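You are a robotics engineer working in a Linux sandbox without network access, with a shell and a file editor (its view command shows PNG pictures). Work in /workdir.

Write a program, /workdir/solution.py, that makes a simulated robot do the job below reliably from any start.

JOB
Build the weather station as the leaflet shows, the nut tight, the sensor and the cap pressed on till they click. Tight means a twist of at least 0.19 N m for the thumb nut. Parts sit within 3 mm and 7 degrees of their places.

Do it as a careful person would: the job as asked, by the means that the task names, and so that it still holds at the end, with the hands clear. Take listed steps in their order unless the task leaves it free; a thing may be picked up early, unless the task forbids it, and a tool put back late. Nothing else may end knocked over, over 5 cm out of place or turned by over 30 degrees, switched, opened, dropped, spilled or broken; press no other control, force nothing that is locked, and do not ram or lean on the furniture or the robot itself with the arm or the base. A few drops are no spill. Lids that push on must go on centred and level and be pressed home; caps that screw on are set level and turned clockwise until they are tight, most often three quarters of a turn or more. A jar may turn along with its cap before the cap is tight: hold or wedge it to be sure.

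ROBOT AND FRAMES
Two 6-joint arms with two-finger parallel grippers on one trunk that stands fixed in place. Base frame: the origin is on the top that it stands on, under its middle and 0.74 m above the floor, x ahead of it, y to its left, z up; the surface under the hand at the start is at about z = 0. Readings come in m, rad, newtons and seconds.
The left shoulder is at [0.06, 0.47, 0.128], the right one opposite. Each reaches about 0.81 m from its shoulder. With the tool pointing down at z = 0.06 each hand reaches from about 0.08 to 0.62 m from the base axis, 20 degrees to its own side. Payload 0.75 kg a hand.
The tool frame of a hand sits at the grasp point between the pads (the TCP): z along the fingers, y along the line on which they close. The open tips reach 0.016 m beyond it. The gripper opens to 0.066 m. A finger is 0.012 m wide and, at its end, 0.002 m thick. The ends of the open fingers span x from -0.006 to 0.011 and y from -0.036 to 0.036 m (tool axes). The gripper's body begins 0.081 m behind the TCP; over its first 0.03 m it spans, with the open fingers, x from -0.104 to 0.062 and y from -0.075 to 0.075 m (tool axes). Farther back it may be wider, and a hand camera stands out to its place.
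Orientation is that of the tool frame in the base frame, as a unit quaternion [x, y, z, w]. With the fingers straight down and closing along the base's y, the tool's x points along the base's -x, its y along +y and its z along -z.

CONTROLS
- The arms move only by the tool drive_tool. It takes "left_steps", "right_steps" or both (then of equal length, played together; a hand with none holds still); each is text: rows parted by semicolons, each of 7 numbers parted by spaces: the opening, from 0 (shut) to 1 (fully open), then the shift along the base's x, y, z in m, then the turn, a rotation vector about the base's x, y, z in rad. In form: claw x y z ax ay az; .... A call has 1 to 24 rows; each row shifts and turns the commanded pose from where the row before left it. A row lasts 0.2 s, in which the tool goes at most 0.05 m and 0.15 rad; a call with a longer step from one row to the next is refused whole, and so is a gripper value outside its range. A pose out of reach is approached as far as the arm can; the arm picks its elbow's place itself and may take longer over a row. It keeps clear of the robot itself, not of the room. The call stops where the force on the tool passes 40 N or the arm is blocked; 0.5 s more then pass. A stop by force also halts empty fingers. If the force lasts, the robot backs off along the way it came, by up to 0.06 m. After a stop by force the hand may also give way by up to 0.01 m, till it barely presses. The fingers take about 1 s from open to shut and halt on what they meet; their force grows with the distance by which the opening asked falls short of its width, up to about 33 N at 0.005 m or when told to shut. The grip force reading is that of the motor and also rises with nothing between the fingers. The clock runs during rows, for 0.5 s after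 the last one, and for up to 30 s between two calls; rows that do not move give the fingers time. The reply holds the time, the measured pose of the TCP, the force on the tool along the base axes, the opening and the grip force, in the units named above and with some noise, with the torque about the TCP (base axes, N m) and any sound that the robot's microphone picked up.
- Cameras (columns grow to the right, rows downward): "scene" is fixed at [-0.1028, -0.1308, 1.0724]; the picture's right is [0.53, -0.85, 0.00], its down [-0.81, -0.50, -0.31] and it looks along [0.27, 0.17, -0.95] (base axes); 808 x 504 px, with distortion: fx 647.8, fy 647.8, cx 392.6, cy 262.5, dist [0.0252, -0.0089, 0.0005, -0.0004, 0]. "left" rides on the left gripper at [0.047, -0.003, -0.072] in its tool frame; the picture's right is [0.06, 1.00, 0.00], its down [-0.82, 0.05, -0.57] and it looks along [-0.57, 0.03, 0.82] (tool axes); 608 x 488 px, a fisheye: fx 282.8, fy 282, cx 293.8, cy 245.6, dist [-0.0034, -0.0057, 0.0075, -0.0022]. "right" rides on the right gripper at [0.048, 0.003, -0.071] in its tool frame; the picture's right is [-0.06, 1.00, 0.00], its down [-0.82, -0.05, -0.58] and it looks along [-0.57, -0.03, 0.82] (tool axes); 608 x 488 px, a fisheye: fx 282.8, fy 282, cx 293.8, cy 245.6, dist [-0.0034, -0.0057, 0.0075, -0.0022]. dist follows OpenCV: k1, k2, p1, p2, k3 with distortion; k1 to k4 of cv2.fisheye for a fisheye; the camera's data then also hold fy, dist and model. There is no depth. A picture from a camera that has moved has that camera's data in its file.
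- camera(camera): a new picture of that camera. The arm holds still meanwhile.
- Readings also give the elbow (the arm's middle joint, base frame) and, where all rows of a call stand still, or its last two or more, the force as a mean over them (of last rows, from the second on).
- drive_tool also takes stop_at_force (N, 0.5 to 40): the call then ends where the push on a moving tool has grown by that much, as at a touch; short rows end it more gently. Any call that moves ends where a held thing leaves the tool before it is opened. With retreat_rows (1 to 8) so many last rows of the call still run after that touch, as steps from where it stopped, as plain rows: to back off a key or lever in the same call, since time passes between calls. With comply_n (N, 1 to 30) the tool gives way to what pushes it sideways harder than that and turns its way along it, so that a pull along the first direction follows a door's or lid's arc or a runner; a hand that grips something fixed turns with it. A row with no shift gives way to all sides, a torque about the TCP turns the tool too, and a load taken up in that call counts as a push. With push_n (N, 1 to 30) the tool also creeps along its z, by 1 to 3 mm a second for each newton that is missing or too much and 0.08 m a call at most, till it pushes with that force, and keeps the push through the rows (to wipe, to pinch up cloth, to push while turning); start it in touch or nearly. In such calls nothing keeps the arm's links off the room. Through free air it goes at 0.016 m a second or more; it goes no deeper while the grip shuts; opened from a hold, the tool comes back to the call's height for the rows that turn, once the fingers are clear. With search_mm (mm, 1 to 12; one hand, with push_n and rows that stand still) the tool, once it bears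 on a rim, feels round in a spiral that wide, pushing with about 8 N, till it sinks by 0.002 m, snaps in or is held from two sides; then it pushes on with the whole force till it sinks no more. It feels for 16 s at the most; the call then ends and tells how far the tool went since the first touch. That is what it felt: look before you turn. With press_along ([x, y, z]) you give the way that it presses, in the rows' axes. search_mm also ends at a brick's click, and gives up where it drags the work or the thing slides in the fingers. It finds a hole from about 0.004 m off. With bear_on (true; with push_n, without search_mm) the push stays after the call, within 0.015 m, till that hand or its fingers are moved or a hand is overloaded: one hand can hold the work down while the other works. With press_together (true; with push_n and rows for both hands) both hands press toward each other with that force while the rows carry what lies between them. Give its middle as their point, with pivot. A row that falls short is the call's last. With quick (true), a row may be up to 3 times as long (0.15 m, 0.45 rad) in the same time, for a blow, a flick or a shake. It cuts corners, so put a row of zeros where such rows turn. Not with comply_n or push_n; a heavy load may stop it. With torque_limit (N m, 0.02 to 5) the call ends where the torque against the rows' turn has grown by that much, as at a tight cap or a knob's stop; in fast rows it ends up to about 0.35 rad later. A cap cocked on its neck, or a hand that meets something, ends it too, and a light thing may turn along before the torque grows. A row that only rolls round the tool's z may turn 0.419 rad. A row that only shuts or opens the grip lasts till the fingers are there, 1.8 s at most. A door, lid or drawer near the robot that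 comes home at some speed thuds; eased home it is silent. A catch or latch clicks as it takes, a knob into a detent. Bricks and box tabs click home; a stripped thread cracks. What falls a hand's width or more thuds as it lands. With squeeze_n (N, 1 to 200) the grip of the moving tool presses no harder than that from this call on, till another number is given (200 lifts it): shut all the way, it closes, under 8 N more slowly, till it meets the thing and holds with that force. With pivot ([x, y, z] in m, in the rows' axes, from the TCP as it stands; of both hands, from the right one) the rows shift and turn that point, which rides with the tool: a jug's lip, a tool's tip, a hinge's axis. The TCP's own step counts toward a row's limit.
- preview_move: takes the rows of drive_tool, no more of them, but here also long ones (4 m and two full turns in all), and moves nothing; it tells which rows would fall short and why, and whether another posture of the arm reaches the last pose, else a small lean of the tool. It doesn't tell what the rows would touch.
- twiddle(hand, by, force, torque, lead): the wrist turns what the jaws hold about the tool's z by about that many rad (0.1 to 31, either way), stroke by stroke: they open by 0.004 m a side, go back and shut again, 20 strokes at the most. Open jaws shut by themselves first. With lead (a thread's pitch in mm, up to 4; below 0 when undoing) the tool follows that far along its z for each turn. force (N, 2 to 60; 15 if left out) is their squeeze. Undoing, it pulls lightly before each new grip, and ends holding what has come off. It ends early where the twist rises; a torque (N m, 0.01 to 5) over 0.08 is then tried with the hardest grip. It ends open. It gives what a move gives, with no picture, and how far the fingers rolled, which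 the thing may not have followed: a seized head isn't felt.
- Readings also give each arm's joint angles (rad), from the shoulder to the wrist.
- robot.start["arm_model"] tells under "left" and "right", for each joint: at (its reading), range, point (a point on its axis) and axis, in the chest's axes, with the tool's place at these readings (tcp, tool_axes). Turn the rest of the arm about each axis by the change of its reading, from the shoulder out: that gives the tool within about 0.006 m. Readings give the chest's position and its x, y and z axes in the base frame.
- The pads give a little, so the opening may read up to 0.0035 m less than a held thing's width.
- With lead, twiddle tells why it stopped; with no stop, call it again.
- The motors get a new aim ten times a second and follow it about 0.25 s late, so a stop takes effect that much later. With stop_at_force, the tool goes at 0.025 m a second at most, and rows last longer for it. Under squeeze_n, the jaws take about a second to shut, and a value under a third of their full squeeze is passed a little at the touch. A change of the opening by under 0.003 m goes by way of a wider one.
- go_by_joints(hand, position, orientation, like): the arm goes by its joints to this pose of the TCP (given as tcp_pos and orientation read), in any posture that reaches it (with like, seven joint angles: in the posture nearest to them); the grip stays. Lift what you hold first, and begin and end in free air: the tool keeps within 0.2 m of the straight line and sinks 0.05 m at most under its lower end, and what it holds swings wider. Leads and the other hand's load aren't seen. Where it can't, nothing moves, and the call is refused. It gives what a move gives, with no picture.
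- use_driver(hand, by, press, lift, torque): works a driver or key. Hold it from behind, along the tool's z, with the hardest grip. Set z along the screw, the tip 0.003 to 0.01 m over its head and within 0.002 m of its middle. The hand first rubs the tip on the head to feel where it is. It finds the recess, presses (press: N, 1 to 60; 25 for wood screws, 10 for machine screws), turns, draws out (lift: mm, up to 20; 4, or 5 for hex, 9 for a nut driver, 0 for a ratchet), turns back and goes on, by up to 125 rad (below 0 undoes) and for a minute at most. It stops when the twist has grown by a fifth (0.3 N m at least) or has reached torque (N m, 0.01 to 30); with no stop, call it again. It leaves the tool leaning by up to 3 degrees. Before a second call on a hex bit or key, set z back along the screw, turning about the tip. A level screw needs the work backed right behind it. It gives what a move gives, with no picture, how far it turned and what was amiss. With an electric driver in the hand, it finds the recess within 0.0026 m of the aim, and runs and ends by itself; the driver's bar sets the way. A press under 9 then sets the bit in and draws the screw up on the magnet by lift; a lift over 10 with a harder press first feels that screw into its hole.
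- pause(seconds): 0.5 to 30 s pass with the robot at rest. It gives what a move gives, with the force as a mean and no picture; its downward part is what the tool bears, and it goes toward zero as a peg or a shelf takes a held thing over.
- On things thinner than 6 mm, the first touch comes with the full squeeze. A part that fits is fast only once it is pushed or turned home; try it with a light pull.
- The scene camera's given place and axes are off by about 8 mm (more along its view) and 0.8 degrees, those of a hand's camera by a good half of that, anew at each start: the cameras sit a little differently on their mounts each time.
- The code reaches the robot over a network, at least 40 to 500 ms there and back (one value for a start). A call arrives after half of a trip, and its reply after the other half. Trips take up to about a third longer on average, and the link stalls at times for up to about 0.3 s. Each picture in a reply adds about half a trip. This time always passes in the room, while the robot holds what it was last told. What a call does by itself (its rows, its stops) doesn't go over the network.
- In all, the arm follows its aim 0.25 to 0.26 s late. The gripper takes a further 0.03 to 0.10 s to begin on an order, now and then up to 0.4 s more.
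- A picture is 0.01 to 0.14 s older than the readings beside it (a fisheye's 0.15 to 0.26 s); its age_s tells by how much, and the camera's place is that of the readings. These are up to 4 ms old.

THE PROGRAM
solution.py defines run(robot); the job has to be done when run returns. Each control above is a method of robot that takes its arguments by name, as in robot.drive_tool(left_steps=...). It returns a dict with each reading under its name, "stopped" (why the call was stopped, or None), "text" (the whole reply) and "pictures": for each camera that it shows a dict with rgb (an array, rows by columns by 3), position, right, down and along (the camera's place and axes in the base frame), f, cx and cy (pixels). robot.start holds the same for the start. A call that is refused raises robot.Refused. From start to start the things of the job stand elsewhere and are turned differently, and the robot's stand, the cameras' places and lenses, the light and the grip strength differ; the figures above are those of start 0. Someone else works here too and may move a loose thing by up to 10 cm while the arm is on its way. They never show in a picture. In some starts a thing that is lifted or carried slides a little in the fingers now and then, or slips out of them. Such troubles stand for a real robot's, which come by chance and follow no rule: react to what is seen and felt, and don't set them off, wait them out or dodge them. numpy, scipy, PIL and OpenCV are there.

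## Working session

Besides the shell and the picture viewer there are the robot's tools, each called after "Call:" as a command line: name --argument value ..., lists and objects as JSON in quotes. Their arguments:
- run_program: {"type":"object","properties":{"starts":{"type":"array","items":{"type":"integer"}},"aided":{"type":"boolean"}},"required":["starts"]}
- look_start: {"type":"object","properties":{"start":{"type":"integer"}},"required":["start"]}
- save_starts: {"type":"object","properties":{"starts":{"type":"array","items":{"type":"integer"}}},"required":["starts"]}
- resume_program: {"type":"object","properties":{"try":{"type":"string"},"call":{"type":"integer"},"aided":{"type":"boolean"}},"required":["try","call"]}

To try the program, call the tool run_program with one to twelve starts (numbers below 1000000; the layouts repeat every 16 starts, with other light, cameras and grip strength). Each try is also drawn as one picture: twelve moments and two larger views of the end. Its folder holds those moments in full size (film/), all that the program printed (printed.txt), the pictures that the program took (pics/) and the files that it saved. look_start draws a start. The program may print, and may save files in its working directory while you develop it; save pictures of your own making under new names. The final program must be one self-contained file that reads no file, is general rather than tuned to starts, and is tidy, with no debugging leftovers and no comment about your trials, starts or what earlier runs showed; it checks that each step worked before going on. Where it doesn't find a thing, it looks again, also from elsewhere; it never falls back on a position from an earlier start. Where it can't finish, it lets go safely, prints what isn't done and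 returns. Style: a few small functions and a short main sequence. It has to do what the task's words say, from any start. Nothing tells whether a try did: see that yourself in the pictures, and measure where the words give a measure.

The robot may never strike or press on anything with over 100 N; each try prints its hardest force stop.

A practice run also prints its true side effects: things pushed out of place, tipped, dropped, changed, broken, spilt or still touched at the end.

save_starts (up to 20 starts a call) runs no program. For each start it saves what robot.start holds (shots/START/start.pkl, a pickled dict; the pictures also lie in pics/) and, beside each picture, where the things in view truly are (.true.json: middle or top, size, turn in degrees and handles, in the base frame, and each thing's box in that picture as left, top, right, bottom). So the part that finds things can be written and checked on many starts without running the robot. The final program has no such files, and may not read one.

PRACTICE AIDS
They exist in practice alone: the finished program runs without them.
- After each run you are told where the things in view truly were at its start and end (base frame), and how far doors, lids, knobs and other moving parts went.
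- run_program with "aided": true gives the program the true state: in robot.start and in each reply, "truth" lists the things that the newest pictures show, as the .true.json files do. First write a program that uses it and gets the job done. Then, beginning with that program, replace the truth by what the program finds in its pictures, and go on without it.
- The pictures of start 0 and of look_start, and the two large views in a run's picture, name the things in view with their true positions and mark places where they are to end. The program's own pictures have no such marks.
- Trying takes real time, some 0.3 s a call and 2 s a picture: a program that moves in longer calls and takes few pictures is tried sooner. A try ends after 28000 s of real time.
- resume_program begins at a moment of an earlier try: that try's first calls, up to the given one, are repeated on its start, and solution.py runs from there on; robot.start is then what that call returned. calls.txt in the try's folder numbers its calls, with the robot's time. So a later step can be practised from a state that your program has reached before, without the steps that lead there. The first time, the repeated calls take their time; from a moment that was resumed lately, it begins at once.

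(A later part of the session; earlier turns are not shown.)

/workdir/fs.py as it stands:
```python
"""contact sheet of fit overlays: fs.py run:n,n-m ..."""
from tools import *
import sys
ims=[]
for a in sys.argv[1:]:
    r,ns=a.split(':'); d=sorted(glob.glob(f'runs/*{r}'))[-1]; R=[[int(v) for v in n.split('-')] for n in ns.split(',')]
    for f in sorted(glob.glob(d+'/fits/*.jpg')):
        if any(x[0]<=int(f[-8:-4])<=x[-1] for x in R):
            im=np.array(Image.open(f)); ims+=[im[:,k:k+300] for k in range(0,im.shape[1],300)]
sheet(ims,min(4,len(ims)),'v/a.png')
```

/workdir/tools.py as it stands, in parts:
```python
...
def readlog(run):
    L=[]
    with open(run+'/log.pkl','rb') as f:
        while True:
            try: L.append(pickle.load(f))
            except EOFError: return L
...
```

```bash
cd /workdir && cat > b6.py <<'EOF'
from off import *
run=sorted(glob.glob('runs/*'+sys.argv[1]))[-1]; h=sys.argv[2]; a,b=map(int,sys.argv[3:5]); L=readlog(run)
for n,name,kw,r in L:
    if h+'_steps' in kw and a<=n<=b:
        R=np.array([row.split() for row in kw[h+'_steps'].split(';')],float)
        print(n,len(R),r['time_s'],'op%.0f'%(R[0,0]*66),'cmd',(R[:,1:4].sum(0)*1e3).round(1),'pos',(np.array(r[h+'_tcp_pos'])*1e3).round(1),'F',r[h+'_wrist_force'],'gap',r[h+'_finger_gap'],r[h+'_grasp_force'],r.get('heard',''))
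EOF
python b6.py 018_start17 left 315 353 | sed 's/  */ /g'; python fs.py 018_start17:300-400
```

```text
315 1 590.9 op40 cmd [0. 0. 0.] pos [302. 18.5 149.9] F [-0.1, 0.9, -3.0] gap 0.04 0.0 
316 4 592.3 op40 cmd [ 1.1 0.5 -1.1] pos [302.9 19.5 151.3] F [2.0, -1.6, 1.4] gap 0.04 0.0 
317 4 593.6 op40 cmd [ 0.7 -1. -0.3] pos [303.8 18.4 148.5] F [-5.2, 9.0, -5.6] gap 0.04 0.0 
318 4 595.0 op40 cmd [-0. 0.1 1.5] pos [304.3 18.5 149.7] F [-0.4, 1.5, -2.3] gap 0.04 0.0 
319 2 596.2 op0 cmd [0. 0. 0.] pos [304.1 18.8 149.8] F [-0.4, 2.3, 0.1] gap 0.0246 23.0 
320 4 597.5 op0 cmd [ -1.6 4.6 -35.1] pos [304.5 19.3 138.2] F [-4.0, 5.8, 11.2] gap 0.023 23.4 
321 24 600.5 op0 cmd [ 0. -0.4 1.6] pos [305.6 18.9 138.3] F [-0.1, 0.6, 0.1] gap 0.023 23.3 
322 4 601.9 op0 cmd [ 1. -1.2 7. ] pos [306. 17.9 138.3] F [7.3, -12.1, 1.4] gap 0.0228 23.0 
323 2 603.0 op40 cmd [0. 0. 0.] pos [305.8 18. 138.8] F [6.5, -10.8, 1.3] gap 0.0398 0.0 
324 9 605.4 op40 cmd [-0.1 -0.3 -5.1] pos [306.3 18.1 138.9] F [1.7, -2.8, 0.8] gap 0.0398 0.0 
327 1 608.2 op40 cmd [0. 0. 0.] pos [306.3 18. 138.9] F [1.5, -1.1, 1.3] gap 0.0398 0.2 
328 4 609.5 op40 cmd [-1.6 0.3 11.5] pos [304.6 17.6 148.8] F [-5.6, 10.4, -4.8] gap 0.0398 0.0 
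329 4 610.9 op40 cmd [0. 0.1 0.9] pos [304.9 16.7 154.7] F [0.5, -2.2, 2.2] gap 0.0398 0.1 
330 4 612.2 op40 cmd [-0.7 0.7 -3.9] pos [303.9 18.4 148.7] F [-2.7, 5.0, -1.6] gap 0.0398 0.0 
331 4 613.6 op40 cmd [ 0.7 -0.4 2.6] pos [304.3 18.2 148.9] F [-0.9, 1.5, -1.3] gap 0.0398 0.1 
332 4 615.0 op40 cmd [ 0.2 -0.4 1.3] pos [304.5 17.7 150.2] F [-0.2, -0.3, -0.5] gap 0.0398 0.0 
333 2 616.3 op0 cmd [0. 0. 0.] pos [304.6 17.8 150.2] F [4.5, -8.5, 3.5] gap 0.0246 23.5 
334 5 617.9 op0 cmd [ -2.2 4.4 -36.5] pos [304.7 19.1 138.3] F [-5.3, 9.6, 13.1] gap 0.023 23.3 
335 24 622.9 op0 cmd [ 0.2 -0.7 2.6] pos [307.4 17.4 138. ] F [-1.1, 2.8, -2.1] gap 0.0228 23.0 
336 4 624.3 op0 cmd [ 1. -0.7 4. ] pos [307.7 17. 138.1] F [3.1, -7.9, -0.7] gap 0.0228 22.9 
337 2 625.4 op40 cmd [0. 0. 0.] pos [307.7 17. 138.6] F [5.6, -10.1, 2.2] gap 0.0398 0.0 
338 14 628.8 op40 cmd [-0.5 0. -5. ] pos [307.6 15.2 137.8] F [8.5, -14.6, 8.1] gap 0.04 0.1 
341 1 631.6 op40 cmd [0. 0. 0.] pos [307.6 15.2 137.8] F [6.7, -12.8, 5.6] gap 0.0398 0.5 
342 4 633.0 op40 cmd [-2.5 1.1 12.6] pos [305.2 17.9 148.1] F [-3.7, 7.6, -4.5] gap 0.0398 0.2 
343 4 634.3 op40 cmd [-0.9 2.2 -1.1] pos [304.4 19.2 146.7] F [6.6, -12.5, 3.1] gap 0.0398 0.0 
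344 4 635.7 op40 cmd [ 0.6 -1.4 2.8] pos [304.3 17.6 152.9] F [4.9, -9.0, 4.8] gap 0.0398 0.1 
345 4 637.1 op40 cmd [ 0.5 0.1 -0.3] pos [304. 18. 148.] F [-2.3, 3.0, -2.8] gap 0.0398 0.1 
346 4 638.4 op40 cmd [ 0.6 -0.2 0.5] pos [306.4 18.8 150.8] F [0.8, -1.1, 0.6] gap 0.0398 0.1 
347 4 639.8 op40 cmd [-0.6 -0.5 0.7] pos [306. 17. 150.4] F [6.5, -11.4, 4.3] gap 0.0398 0.1 
348 4 641.1 op40 cmd [-0.2 0.1 -0.5] pos [304. 18.4 148.9] F [-6.2, 8.6, -4.7] gap 0.0398 0.0 
349 4 642.5 op40 cmd [0.5 0.7 0.3] pos [305.8 18.9 149.6] F [-5.7, 10.1, -5.8] gap 0.0398 0.2 
350 2 643.9 op0 cmd [0. 0. 0.] pos [305.6 18.7 149.8] F [-5.7, 11.2, 0.3] gap 0.0246 22.8 
351 4 645.2 op0 cmd [ -1.1 5.2 -34.8] pos [305.6 19.4 138.4] F [3.5, -8.4, 19.3] gap 0.023 23.4 
352 24 654.2 op0 cmd [ 0.2 -0.6 2.1] pos [310.1 17.9 138.4] F [-4.4, 7.6, 0.0] gap 0.023 22.9 
353 4 655.6 op0 cmd [ 0.4 -1.1 13. ] pos [310. 16.1 138.9] F [9.9, -17.3, -0.2] gap 0.023 23.3 
```

View /workdir/v/a.png

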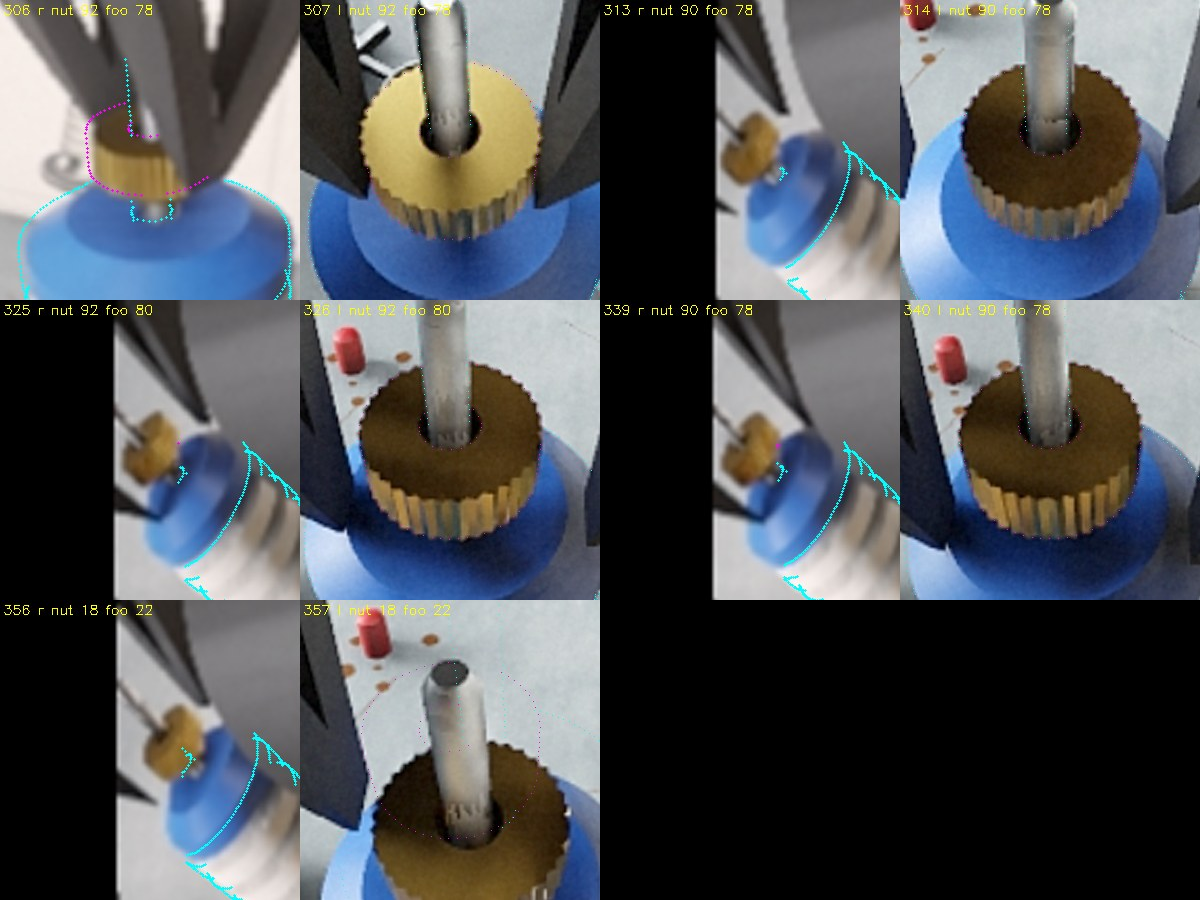

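```bash
cd /workdir && wc -l src/* && cat build.sh && cat src/10_geometry.py src/20_views.py src/30_shapes.py
```

```text
  152 src/10_geometry.py
  166 src/20_views.py
  130 src/30_shapes.py
  124 src/40_fit.py
  148 src/42_find.py
   76 src/45_space.py
  197 src/50_arm.py
   90 src/55_look.py
  128 src/60_grasp.py
   80 src/70_build.py
   54 src/dev.py
   46 src/e1.py
   36 src/e2.py
   15 src/e3.py
   22 src/e4.py
   39 src/e5.py
   14 src/e6.py
    9 src/e7.py
   13 src/e8.py
   21 src/e9.py
   23 src/kin.py
   35 src/x_base.py
 1618 total
#!/bin/bash
cd /workdir
if [ "$1" = final ]; then cat src/[0-9][0-9]_*.py | grep -v '#dev$' > solution.py
else cat src/[0-9][0-9]_*.py src/dev.py src/$1.py > solution.py; fi
python -m pyflakes solution.py 2>/dev/null | grep -i undefined; python -m py_compile solution.py; wc -l solution.py
"""Builds the weather station of the leaflet with two soft arms and their hand cameras.

The arms first calibrate themselves from their own pictures. Every part is then found by fitting
its outline to pictures, and is picked, measured in the hand, steered to its place and checked.
Poses are 4 x 4 matrices in the base frame. Lengths are in m, those of the shapes in mm.
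"""
import collections
import functools
import itertools

import cv2
import numpy as np
from scipy.spatial import ConvexHull
from scipy.spatial.distance import cdist
from scipy.spatial.transform import Rotation

MM = 0.001
DEG = np.pi / 180
X, Y, Z = np.eye(3)


class Trouble(Exception):
    """A step did not work as planned."""


# ---------------------------------------------------------------- poses

def pose(position=(0, 0, 0), axes=np.eye(3)):
    result = np.eye(4)
    result[:3, :3], result[:3, 3] = axes, position
    return result


def turn(vector):
    return cv2.Rodrigues(np.asarray(vector, float))[0]


def turned(vector):
    return pose(axes=turn(vector))


def inverse(frame):
    return pose(-frame[:3, :3].T @ frame[:3, 3], frame[:3, :3].T)


def apply(frame, points):
    return points @ frame[:3, :3].T + frame[:3, 3]


def shifted(frame, shift):
    return pose(frame[:3, 3] + shift, frame[:3, :3])


def stepped(frame, step):
    """The frame shifted by step[:3] and turned about its own origin by step[3:]."""
    return pose(frame[:3, 3] + step[:3], turn(step[3:]) @ frame[:3, :3])


def step_between(start, end):
    rotation = Rotation.from_matrix(end[:3, :3] @ start[:3, :3].T)
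    return np.concatenate([end[:3, 3] - start[:3, 3], rotation.as_rotvec()])


def length(vectors):
    return np.sqrt(np.sum(np.square(vectors), axis=-1))


def unit(vectors):
    return vectors / np.maximum(length(vectors), 1e-12)[..., None]


def heading(angle):
    return np.array([np.cos(angle), np.sin(angle), 0])


def bearing_of(vector):
    return np.arctan2(vector[1], vector[0])


def wrapped(angle, period=2 * np.pi):
    return (angle + period / 2) % period - period / 2


def angle_between(a, b):
    return np.arccos(np.clip(a @ b, -1, 1))


# ---------------------------------------------------------------- arm kinematics

SIDE = {"left": 1, "right": -1}
UPPER_ARM, FOREARM, HAND = np.array([0.05955, 0, 0.3]), 0.3, 0.19974
JOINT_RANGE = np.array([[-3.0, -1.7, 0.42, -2.9, 0.22, -2.95], [3.0, 1.15, 3.0, 2.9, 2.12, 2.95]])
CAMERA_MOUNT = {"left": pose([0.0474, -0.0029, -0.071], turn([-0.49064, -0.46182, 1.45901])),
                "right": pose([0.0474, 0.0029, -0.071], turn([-0.46856, -0.49797, 1.57385]))}


def shoulder(hand):
    return np.array([0.06, 0.47 * SIDE[hand], 0.128])


def chain(hand, q):
    """The tool's pose as the motors read it, and a point and the axis of each joint."""
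    upper = turn(q[0] * Z) @ turn(q[1] * Y)
    lower = upper @ turn((q[2] - np.pi / 2) * Y) @ turn(q[3] * X)
    tool = lower @ turn((q[4] + np.pi / 2) * Y) @ turn(q[5] * Z)
    root = shoulder(hand)
    elbow = root + upper @ UPPER_ARM
    wrist = elbow + lower[:, 0] * FOREARM
    return (pose(wrist + tool[:, 2] * HAND, tool), np.array([root, root, elbow, wrist, wrist, wrist]),
            np.array([Z, upper[:, 1], upper[:, 1], lower[:, 0], lower[:, 1], tool[:, 2]]))


def joints_for(hand, tool):
    """The joint angles at which the motors read this pose; out of reach, the elbow comes out straight."""
    wrist = tool[:3, 3] - tool[:3, 2] * HAND - shoulder(hand)
    upper, crook = length(UPPER_ARM), np.arctan2(UPPER_ARM[0], UPPER_ARM[2])
    bend = np.arccos(np.clip((wrist @ wrist - upper ** 2 - FOREARM ** 2) / (2 * upper * FOREARM), -1, 1))
    lean = np.arctan2(length(wrist[:2]), wrist[2]) - np.arctan2(FOREARM * np.sin(bend), upper + FOREARM * np.cos(bend))
    m = (turn(bearing_of(wrist) * Z) @ turn((lean + bend - np.pi / 2) * Y)).T @ tool[:3, :3]
    return np.array([bearing_of(wrist), lean - crook, bend + crook, np.arctan2(m[1, 2], -m[2, 2]),
                     np.arccos(np.clip(m[0, 2], -1, 1)), np.arctan2(m[0, 1], -m[0, 0])])


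def weight_torques(tool, points, axes):
    """The torques of the arm's own weight about its joints."""
    middles = [(points[1] + points[2]) / 2, (points[2] + points[3]) / 2, points[3] + tool[:3, :3] @ [-0.015, 0, 0.09]]
    levers = np.array(middles)[:, None] - points
    borne = np.arange(6) < np.array([[2], [3], [6]])
    return 7.8 * np.sum(borne * (axes[:, 1] * levers[..., 0] - axes[:, 0] * levers[..., 1]), axis=0)


class ArmModel:
    """Where a hand and its camera truly are: errors of the stand, joints, camera mount and flex."""
    SPREAD = np.array([8, 8, 8, 10, 10, 1, 15, 15, 15, 60, 40, 40, 5, 5, 5, 7, 7, 7, 0.01, 1, 2, 5, 5, 5]) * 1e-3

    def __init__(self, hand):
        self.hand, self.errors = hand, np.zeros(24)

    def tool(self, q):
        e = self.errors
        true_q = q + e[6:12] + e[18:] * weight_torques(*chain(self.hand, q))
        stand = pose(shoulder(self.hand))
        return stepped(stand, e[:6]) @ inverse(stand) @ chain(self.hand, true_q)[0]

    def mount(self):
        return stepped(CAMERA_MOUNT[self.hand], self.errors[12:18])

    def joints(self, tool, rounds=3):
        q = nominal = joints_for(self.hand, tool)
        for _ in range(rounds):
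            q = q + wrapped(nominal - joints_for(self.hand, self.tool(q)))
        return q


# ---------------------------------------------------------------- pictures

class View:
    """A hand camera's picture, with the joint angles and the finger gap at which it was taken."""

    def __init__(self, picture, model, q, gap):
        self.lens, self.model, self.q, self.gap = picture, model, q, gap
        self.rgb, self.focal = picture["rgb"], picture["f"]
        self.locate()

    def locate(self):
        self.tool = self.model.tool(self.q)
        self.camera = self.tool @ self.model.mount()
        self.hands = [fingers(self.tool, self.gap)]

    def stretch(self, angle):
        k, square = self.lens["dist"], angle * angle
        return 1 + square * (k[0] + square * (k[1] + square * (k[2] + square * k[3])))

    def pixels(self, points):
        x, y, z = np.moveaxis(apply(inverse(self.camera), points), -1, 0)
        radius = np.maximum(np.hypot(x, y), 1e-9)
        angle = np.minimum(np.arctan2(radius, z), 1.5)
        scale = angle * self.stretch(angle) / radius
        return np.stack([self.lens["cx"] + self.focal * scale * x, self.lens["cy"] + self.lens["fy"] * scale * y], -1)

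    def rays(self, pixels):
        """Unit rays in the camera's axes."""
        flat = (pixels - [self.lens["cx"], self.lens["cy"]]) / [self.focal, self.lens["fy"]]
        angle = length(flat)
        for _ in range(4):
            angle = length(flat) / self.stretch(angle)
        return np.column_stack([unit(flat) * np.sin(angle)[:, None], np.cos(angle)])

    def shows(self, pixels, rim=6):
        size = np.array(self.rgb.shape[1::-1])
        inside = np.all((pixels > rim) & (pixels < size - 1 - rim), axis=-1)
        return inside & (length(pixels - [self.lens["cx"], self.lens["cy"]]) < 1.07 * self.focal - rim)

    def open_area(self, bodies, rim):
        """The part of the picture that neither the lens's rim, the fingers nor these bodies cover."""
        area = cv2.circle(np.zeros(self.rgb.shape[:2], np.uint8), (round(self.lens["cx"]), round(self.lens["cy"])),
                          round(1.07 * self.focal), 1, -1)
        for body in self.hands + bodies:
            for solid in body.shape:
                pixels = self.pixels(apply(body.pose, solid.edges[:, 0]))
                pixels = pixels[length(pixels - [self.lens["cx"], self.lens["cy"]]) < 1.4 * self.focal]
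                if len(pixels):
                    cv2.fillConvexPoly(area, cv2.convexHull(pixels.round().astype(np.int32)), 0)
        return cv2.erode(area, np.ones((2 * rim + 1, 2 * rim + 1)))


def sample(image, pixels):
    return cv2.remap(image, pixels.astype(np.float32), None, cv2.INTER_LINEAR, borderMode=cv2.BORDER_CONSTANT)


# ---------------------------------------------------------------- calibration

def features(view):
    finder = cv2.SIFT_create(1200, contrastThreshold=0.02, enable_precise_upscale=True)
    points, marks = finder.detectAndCompute(cv2.cvtColor(view.rgb, cv2.COLOR_RGB2GRAY), view.open_area([], 22))
    return (view.rays(np.array([p.pt for p in points])), np.array([p.size for p in points]),
            np.sqrt(marks / marks.sum(axis=1, keepdims=True)))


def match_views(views):
    """For features seen twice: the numbers of both views, both rays, and how unsharp they are."""
    found = [features(view) for view in views]
    matches = []
    for i, j in itertools.combinations(range(len(views)), 2):
        likeness = found[i][2] @ found[j][2].T
        a, b = np.arange(len(likeness)), likeness.argmax(axis=1)
        best, mutual = likeness[a, b], likeness.argmax(axis=0)[b] == a
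        likeness[a, b] = 0
        keep = mutual & (1 - best < 0.6 * (1 - likeness.max(axis=1)))
        u, v, size = found[i][0][a[keep]], found[j][0][b[keep]], found[i][1][a[keep]] + found[j][1][b[keep]]
        if len(u) >= 15:
            agree = cv2.findEssentialMat(u[:, :2] / u[:, 2:], v[:, :2] / v[:, 2:], np.eye(3), cv2.RANSAC, 0.99, 0.006, 100)[1]
            if agree is not None and agree.sum() >= 12:
                matches += [(i, j, u[k], v[k], np.hypot(1, size[k] / 12)) for k in np.flatnonzero(agree)]
    return [np.array(column) for column in zip(*matches)]


def match_rays(views, matches):
    """For each match, in the base frame: the way between both cameras, both rays and the first camera's place."""
    i, j, u, v, _ = matches
    cameras = np.array([view.camera for view in views])
    a, b = np.einsum("nij,nj->ni", cameras[i, :3, :3], u), np.einsum("nij,nj->ni", cameras[j, :3, :3], v)
    return cameras[j, :3, 3] - cameras[i, :3, 3], a, b, cameras[i, :3, 3]


def match_misses(views, matches):
    """The angles by which matched rays miss each other, and their slopes for a step of either camera."""
    (base, a, b, _), blur = match_rays(views, matches), matches[4]
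    across_a, across_b, normal = np.cross(base, a), np.cross(b, base), np.cross(a, b)
    scale = np.sqrt(length(across_a) ** 2 + length(across_b) ** 2 + 1e-6)[:, None]
    miss = np.sum(base * normal, axis=1, keepdims=True) / scale
    by_shift = normal - miss * (np.cross(a, across_a) - np.cross(b, across_b)) / scale
    weight = 1 / (scale * blur[:, None])
    return (miss[:, 0] / blur, np.hstack([-by_shift, np.cross(a, across_b)]) * weight,
            np.hstack([by_shift, np.cross(b, across_a)]) * weight)


def camera_slopes(view, models):
    """How the view's camera moves with each error of the arm models."""
    slopes = np.zeros((6, len(models), 24))
    for k in range(24):
        view.model.errors[k] += 1e-5
        moved = view.model.tool(view.q) @ view.model.mount()
        view.model.errors[k] -= 1e-5
        slopes[:, models.index(view.model), k] = step_between(view.camera, moved) / 1e-5
    return slopes.reshape(6, -1)


def calibrate(models, views, matches):
    """Sets the arm models so that the rays of matched features meet."""
    stiffness = np.tile(ArmModel.SPREAD, len(models)) ** -2
    for scale in np.r_[np.geomspace(0.05, 0.002, 12), [0.002] * 4]:
        miss, by_first, by_second = match_misses(views, matches)
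        slopes = np.zeros((len(miss), len(stiffness)))
        for k, view in enumerate(views):
            own = camera_slopes(view, models)
            slopes[matches[0] == k] += by_first[matches[0] == k] @ own
            slopes[matches[1] == k] += by_second[matches[1] == k] @ own
        weighted = slopes.T * (0.1 / scale ** 2 / (1 + (miss / scale) ** 2) ** 2)
        errors = np.concatenate([model.errors for model in models])
        errors -= np.linalg.solve(weighted @ slopes + np.diag(stiffness), weighted @ miss + stiffness * errors)
        for model, part in zip(models, errors.reshape(-1, 24)):
            model.errors = part
        for view in views:
            view.locate()
    return np.median(abs(miss))


def landmarks(views, matches):
    """The points at which matched rays meet."""
    base, a, b, eyes = match_rays(views, matches)
    normal = np.cross(a, b)
    depth = np.sum(np.cross(base, b) * unit(normal), axis=1) / np.maximum(length(normal), 0.01)
    sure = (length(normal) > 0.12) & (abs(np.sum(base * unit(normal), axis=1)) < MM) & (depth > 0) & (depth < 0.7)
    return (eyes + a * depth[:, None])[sure]


def plane_through(points, widths, slopes):
    """The plane z = slopes . (x, y, 1) that most points lie on, narrowed down from a first guess."""
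    terms = np.column_stack([points[:, :2], np.ones(len(points))])
    crowd = np.sum(cdist(points, points[::len(points) // 500 + 1]) < 0.02, axis=1) + 1
    for width in widths:
        miss = points[:, 2] - terms @ slopes
        weighted = terms.T / (1 + (miss / width) ** 2) ** 2 / np.sqrt(crowd)
        slopes = slopes + np.linalg.solve(weighted @ terms + 0.01 * np.eye(3), weighted @ miss)
    return slopes, abs(points[:, 2] - terms @ slopes) < 2 * widths[-1]


def level(models, views, points):
    """Sets both stands so that the table, the lowest layer of points near z = 0, lies at z = 0."""
    points = points[abs(points[:, 2] + 2 * MM) < 9 * MM]
    slopes, _ = plane_through(points, np.geomspace(3, 0.6, 12) * MM, np.quantile(points[:, 2], 0.25) * Z)
    table = pose(slopes[2] * Z, turn([slopes[1], -slopes[0], 0]))
    for model in models:
        stand = pose(shoulder(model.hand))
        model.errors[:6] = step_between(stand, inverse(table) @ stepped(stand, model.errors[:6]))
    for view in views:
        view.locate()


# ---------------------------------------------------------------- shapes

class Solid:
    """A convex piece of one colour, with points along its edges. Only traced pieces are fitted."""

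    def __init__(self, colour, corners, traced=True):
        self.colour, self.traced, self.corners = colour, traced, np.array(corners, float) * MM
        self.middle = self.corners.mean(axis=0)
        self.radius = length(self.corners - self.middle).max()
        hull = ConvexHull(self.corners)
        self.planes, self.bulky = np.unique(hull.equations.round(7), axis=0), hull.volume > 0.1 * MM * hull.area
        rows = []
        for face, k in itertools.product(range(len(hull.simplices)), range(3)):
            other = hull.neighbors[face, k]
            normals = hull.equations[[face, other], :3]
            if face < other and normals[0] @ normals[1] < 0.99999:
                a, b = self.corners[np.delete(hull.simplices[face], k)]
                count = max(1, round(length(b - a) / max(1.2 * MM, self.radius / 25)))
                rows += [(a + (b - a) * (i + 0.5) / count, (b - a) / count, *normals) for i in range(count)]
        self.edges = np.array(rows)

    def distance(self, points):
        return np.max(points @ self.planes[:, :3].T + self.planes[:, 3], axis=1)

    def outline(self, eye):
        """Points of the outline seen from eye, their outward normals and the edge each stands for."""
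        facing = np.einsum("nij,nj->ni", self.edges[:, 2:], eye - self.edges[:, 0])
        points, along, first, second = np.moveaxis(self.edges[facing.prod(axis=1) < 0], 1, 0)
        outward = unit(np.cross(along, points - eye))
        return points, outward * np.sign(np.sum(outward * (points - self.middle), axis=1))[:, None], along

    def entered(self, eye, points):
        """The share of the way from eye to each point at which the ray enters, or infinity."""
        ways, share = points - eye, np.full(len(points), np.inf)
        near = length(np.cross(unit(ways), self.middle - eye)) < self.radius
        if near.any():
            rate = ways[near] @ self.planes[:, :3].T
            cut = -(self.planes[:, :3] @ eye + self.planes[:, 3]) / (rate + 1e-15)
            enter, leave = np.where(rate < 0, cut, 0).max(axis=1), np.where(rate >= 0, cut, np.inf).min(axis=1)
            share[near] = np.where(enter < leave, enter, np.inf)
        return share


class Body:
    """A thing of a known shape at a pose, and how well it matched the pictures when it was last fitted."""

    def __init__(self, kind, frame, shape=None):
        self.kind, self.pose, self.shape = kind, frame, shape or SHAPES[kind]
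        self.radius = max(length(solid.corners).max() for solid in self.shape)
        self.match, self.seen = 0.0, 0

    def corners(self):
        return apply(self.pose, np.vstack([solid.corners for solid in self.shape]))

    def middle(self):
        return apply(self.pose, self.shape[0].middle)

    def balls(self):
        return np.array([[*solid.middle, solid.radius] for solid in self.shape])

    def take_on(self, part, seat):
        """Makes the part, at this pose in the body's own axes, a piece of the body."""
        added = [Solid(solid.colour, apply(seat, solid.corners) / MM, solid.traced) for solid in part.shape]
        self.__init__(self.kind, self.pose, self.shape + added)


def lathe(*rings, sides=48):
    """Corners of a round piece from (radius, height) pairs."""
    return np.array([r * heading(a) + z * Z for r, z in rings for a in np.arange(sides) * 2 * np.pi / sides])


def box(xs, ys, zs, bevel=0.0):
    corners = np.array(list(itertools.product(xs, ys, zs)), float)
    inward = np.sign(corners.mean(axis=0) - corners) * bevel
    return np.vstack([corners + inward * (1 - axis) for axis in (X, Y, Z)]) if bevel else corners


def spun(corners, vector):
    return corners @ turn(vector).T


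def disc(colour, radius, height):
    return Solid(colour, lathe((radius, height), (radius, height + 0.02), sides=16 + int(radius)))


@functools.cache
def finger_shapes(half):
    finger = np.vstack([box((-1.7, 8.5), (0, 2), (15.3,)), box((-26, 23), (6, 28), (-46, -60))]) + [0, half, 0]
    root = box((-26, 23), (half + 6, 78), (-46, -97))
    return [Solid("black", corners * [1, side, 1], False) for corners in (finger, root) for side in (1, -1)]


def fingers(tool, gap):
    return Body("fingers", tool, finger_shapes(round(gap / MM) / 2))


BOWL = spun(lathe(*[(16.2 * np.cos(a), -16.2 * np.sin(a)) for a in np.linspace(0, 1.45, 7)], sides=28), -90 * DEG * X)
BLOCKS = [(-94, 42), (-16, 42), (62, 42)]
LEAFLET_LEAN = 27 * DEG
SHAPES = {
    "foot": [Solid("grey", lathe((48, 2.7), (48, 11), (47, 12), sides=60)), Solid("white", lathe((28, 12), (28, 17.6))),
             Solid("black", box((-7.7, 7.7), (-23.65, -14.15), (17.6, 25))),
             Solid("metal", lathe((6.4, 17.6), (6.4, 47.5), sides=16)), Solid("metal", lathe((3.9, 47.5), (3.9, 135), sides=16)),
             Solid("metal", lathe((2.9, 135), (2.9, 169), (1, 172), sides=16))],
    "sensor": [Solid("green", box((-7, 7), (-4.4, 4.4), (5.5, 20), 1)), Solid("yellow", box((-4.4, 4.4), (-1.45, 1.45), (0, 5.5)))],
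    "louvre": [Solid("white", lathe((28, 0), (28, 8.5), (7, 13))), Solid("white", lathe((6.5, 8), (6.5, 16), sides=16), False),
               disc("hole", 4.2, 16), disc("crease", 28, 8.5)],
    "roof": [Solid("blue", lathe((28, 0), (28, 8.4), (18.8, 16))), disc("hole", 4.2, 16)],
    "nut": [Solid("yellow", lathe((12.7, 4.5), (12.7, 14), sides=32)), Solid("yellow", lathe((8, 0), (8, 4.5), sides=16), False),
            disc("hole", 4.35, 14)],
    "bearing": [Solid("metal", lathe((10.8, 0), (10.8, 7), sides=32)), disc("red", 8.85, 7), disc("metal", 5.5, 7.02)],
    "hub": [Solid("orange", lathe((26, 0), (26, 21))), disc("hole", 3.15, 21),
            *[Solid("hole", spun(box((13.4, 20.6), (-3.6, 3.6), (21, 21.02)), k * 120 * DEG * Z)) for k in range(3)]],
    "cap": [Solid("red", lathe((6.7, 0), (6.7, 21), (1.7, 24), sides=24))],
    "cup": [Solid("black", BOWL + [43.2, 2.2, 0]), Solid("black", box((-6, 6), (-6, 6), (-6.8, 6.7), 0.6)),
            Solid("black", box((-3.3, 3.3), (-3.3, 3.3), (-21.4, 0), 0.5)), Solid("black", box((0, 29), (-2.5, 2.5), (-2.1, 2.1)))],
    "board": [Solid("wood", box((-120, 120), (-75, 75), (0, 11))), Solid("wood", box((-102, -86), (-43, -33), (11, 19)), False),
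              *[Solid("wood", box((x - 9, x + 9), (y - 9, y + 9), (11, 27)), False) for x, y in BLOCKS],
              *[Solid("hole", box((x - 3.7, x + 3.7), (y - 3.7, y + 3.7), (27, 27.02))) for x, y in BLOCKS]],
    "leaflet": [Solid("white", spun(box((-210, 210), (0, 3), (0, 297)), -LEAFLET_LEAN * X)),
                Solid("table", np.vstack([box((-205, 205), (15, 193), (0,)), box((-205, 205), (140, 193), (250,))]), False)],
    "post": [Solid("black", lathe((56, 0), (56, 25), sides=16), False),
             *[Solid("black", lathe((25, z), (25, z + 200), sides=12), False) for z in (0, 200, 400)]],
    "stand": [Solid("black", lathe((110, 0), (110, 12), sides=16), False), Solid("black", box((-200, 0), (-60, 60), (0, 45)), False),
              Solid("black", lathe((72, 0), (72, 70), (55, 150), sides=12), False)],
    "unseen": [Solid("table", box((80, 380), (-60, 180), (0, 172)), False), Solid("table", box((-150, 600), (-550, 550), (0, 35)), False),
               Solid("table", np.vstack([box((330, 700), (-330, 420), (0,)), box((465, 700), (-330, 420), (265,))]), False)],
}
```

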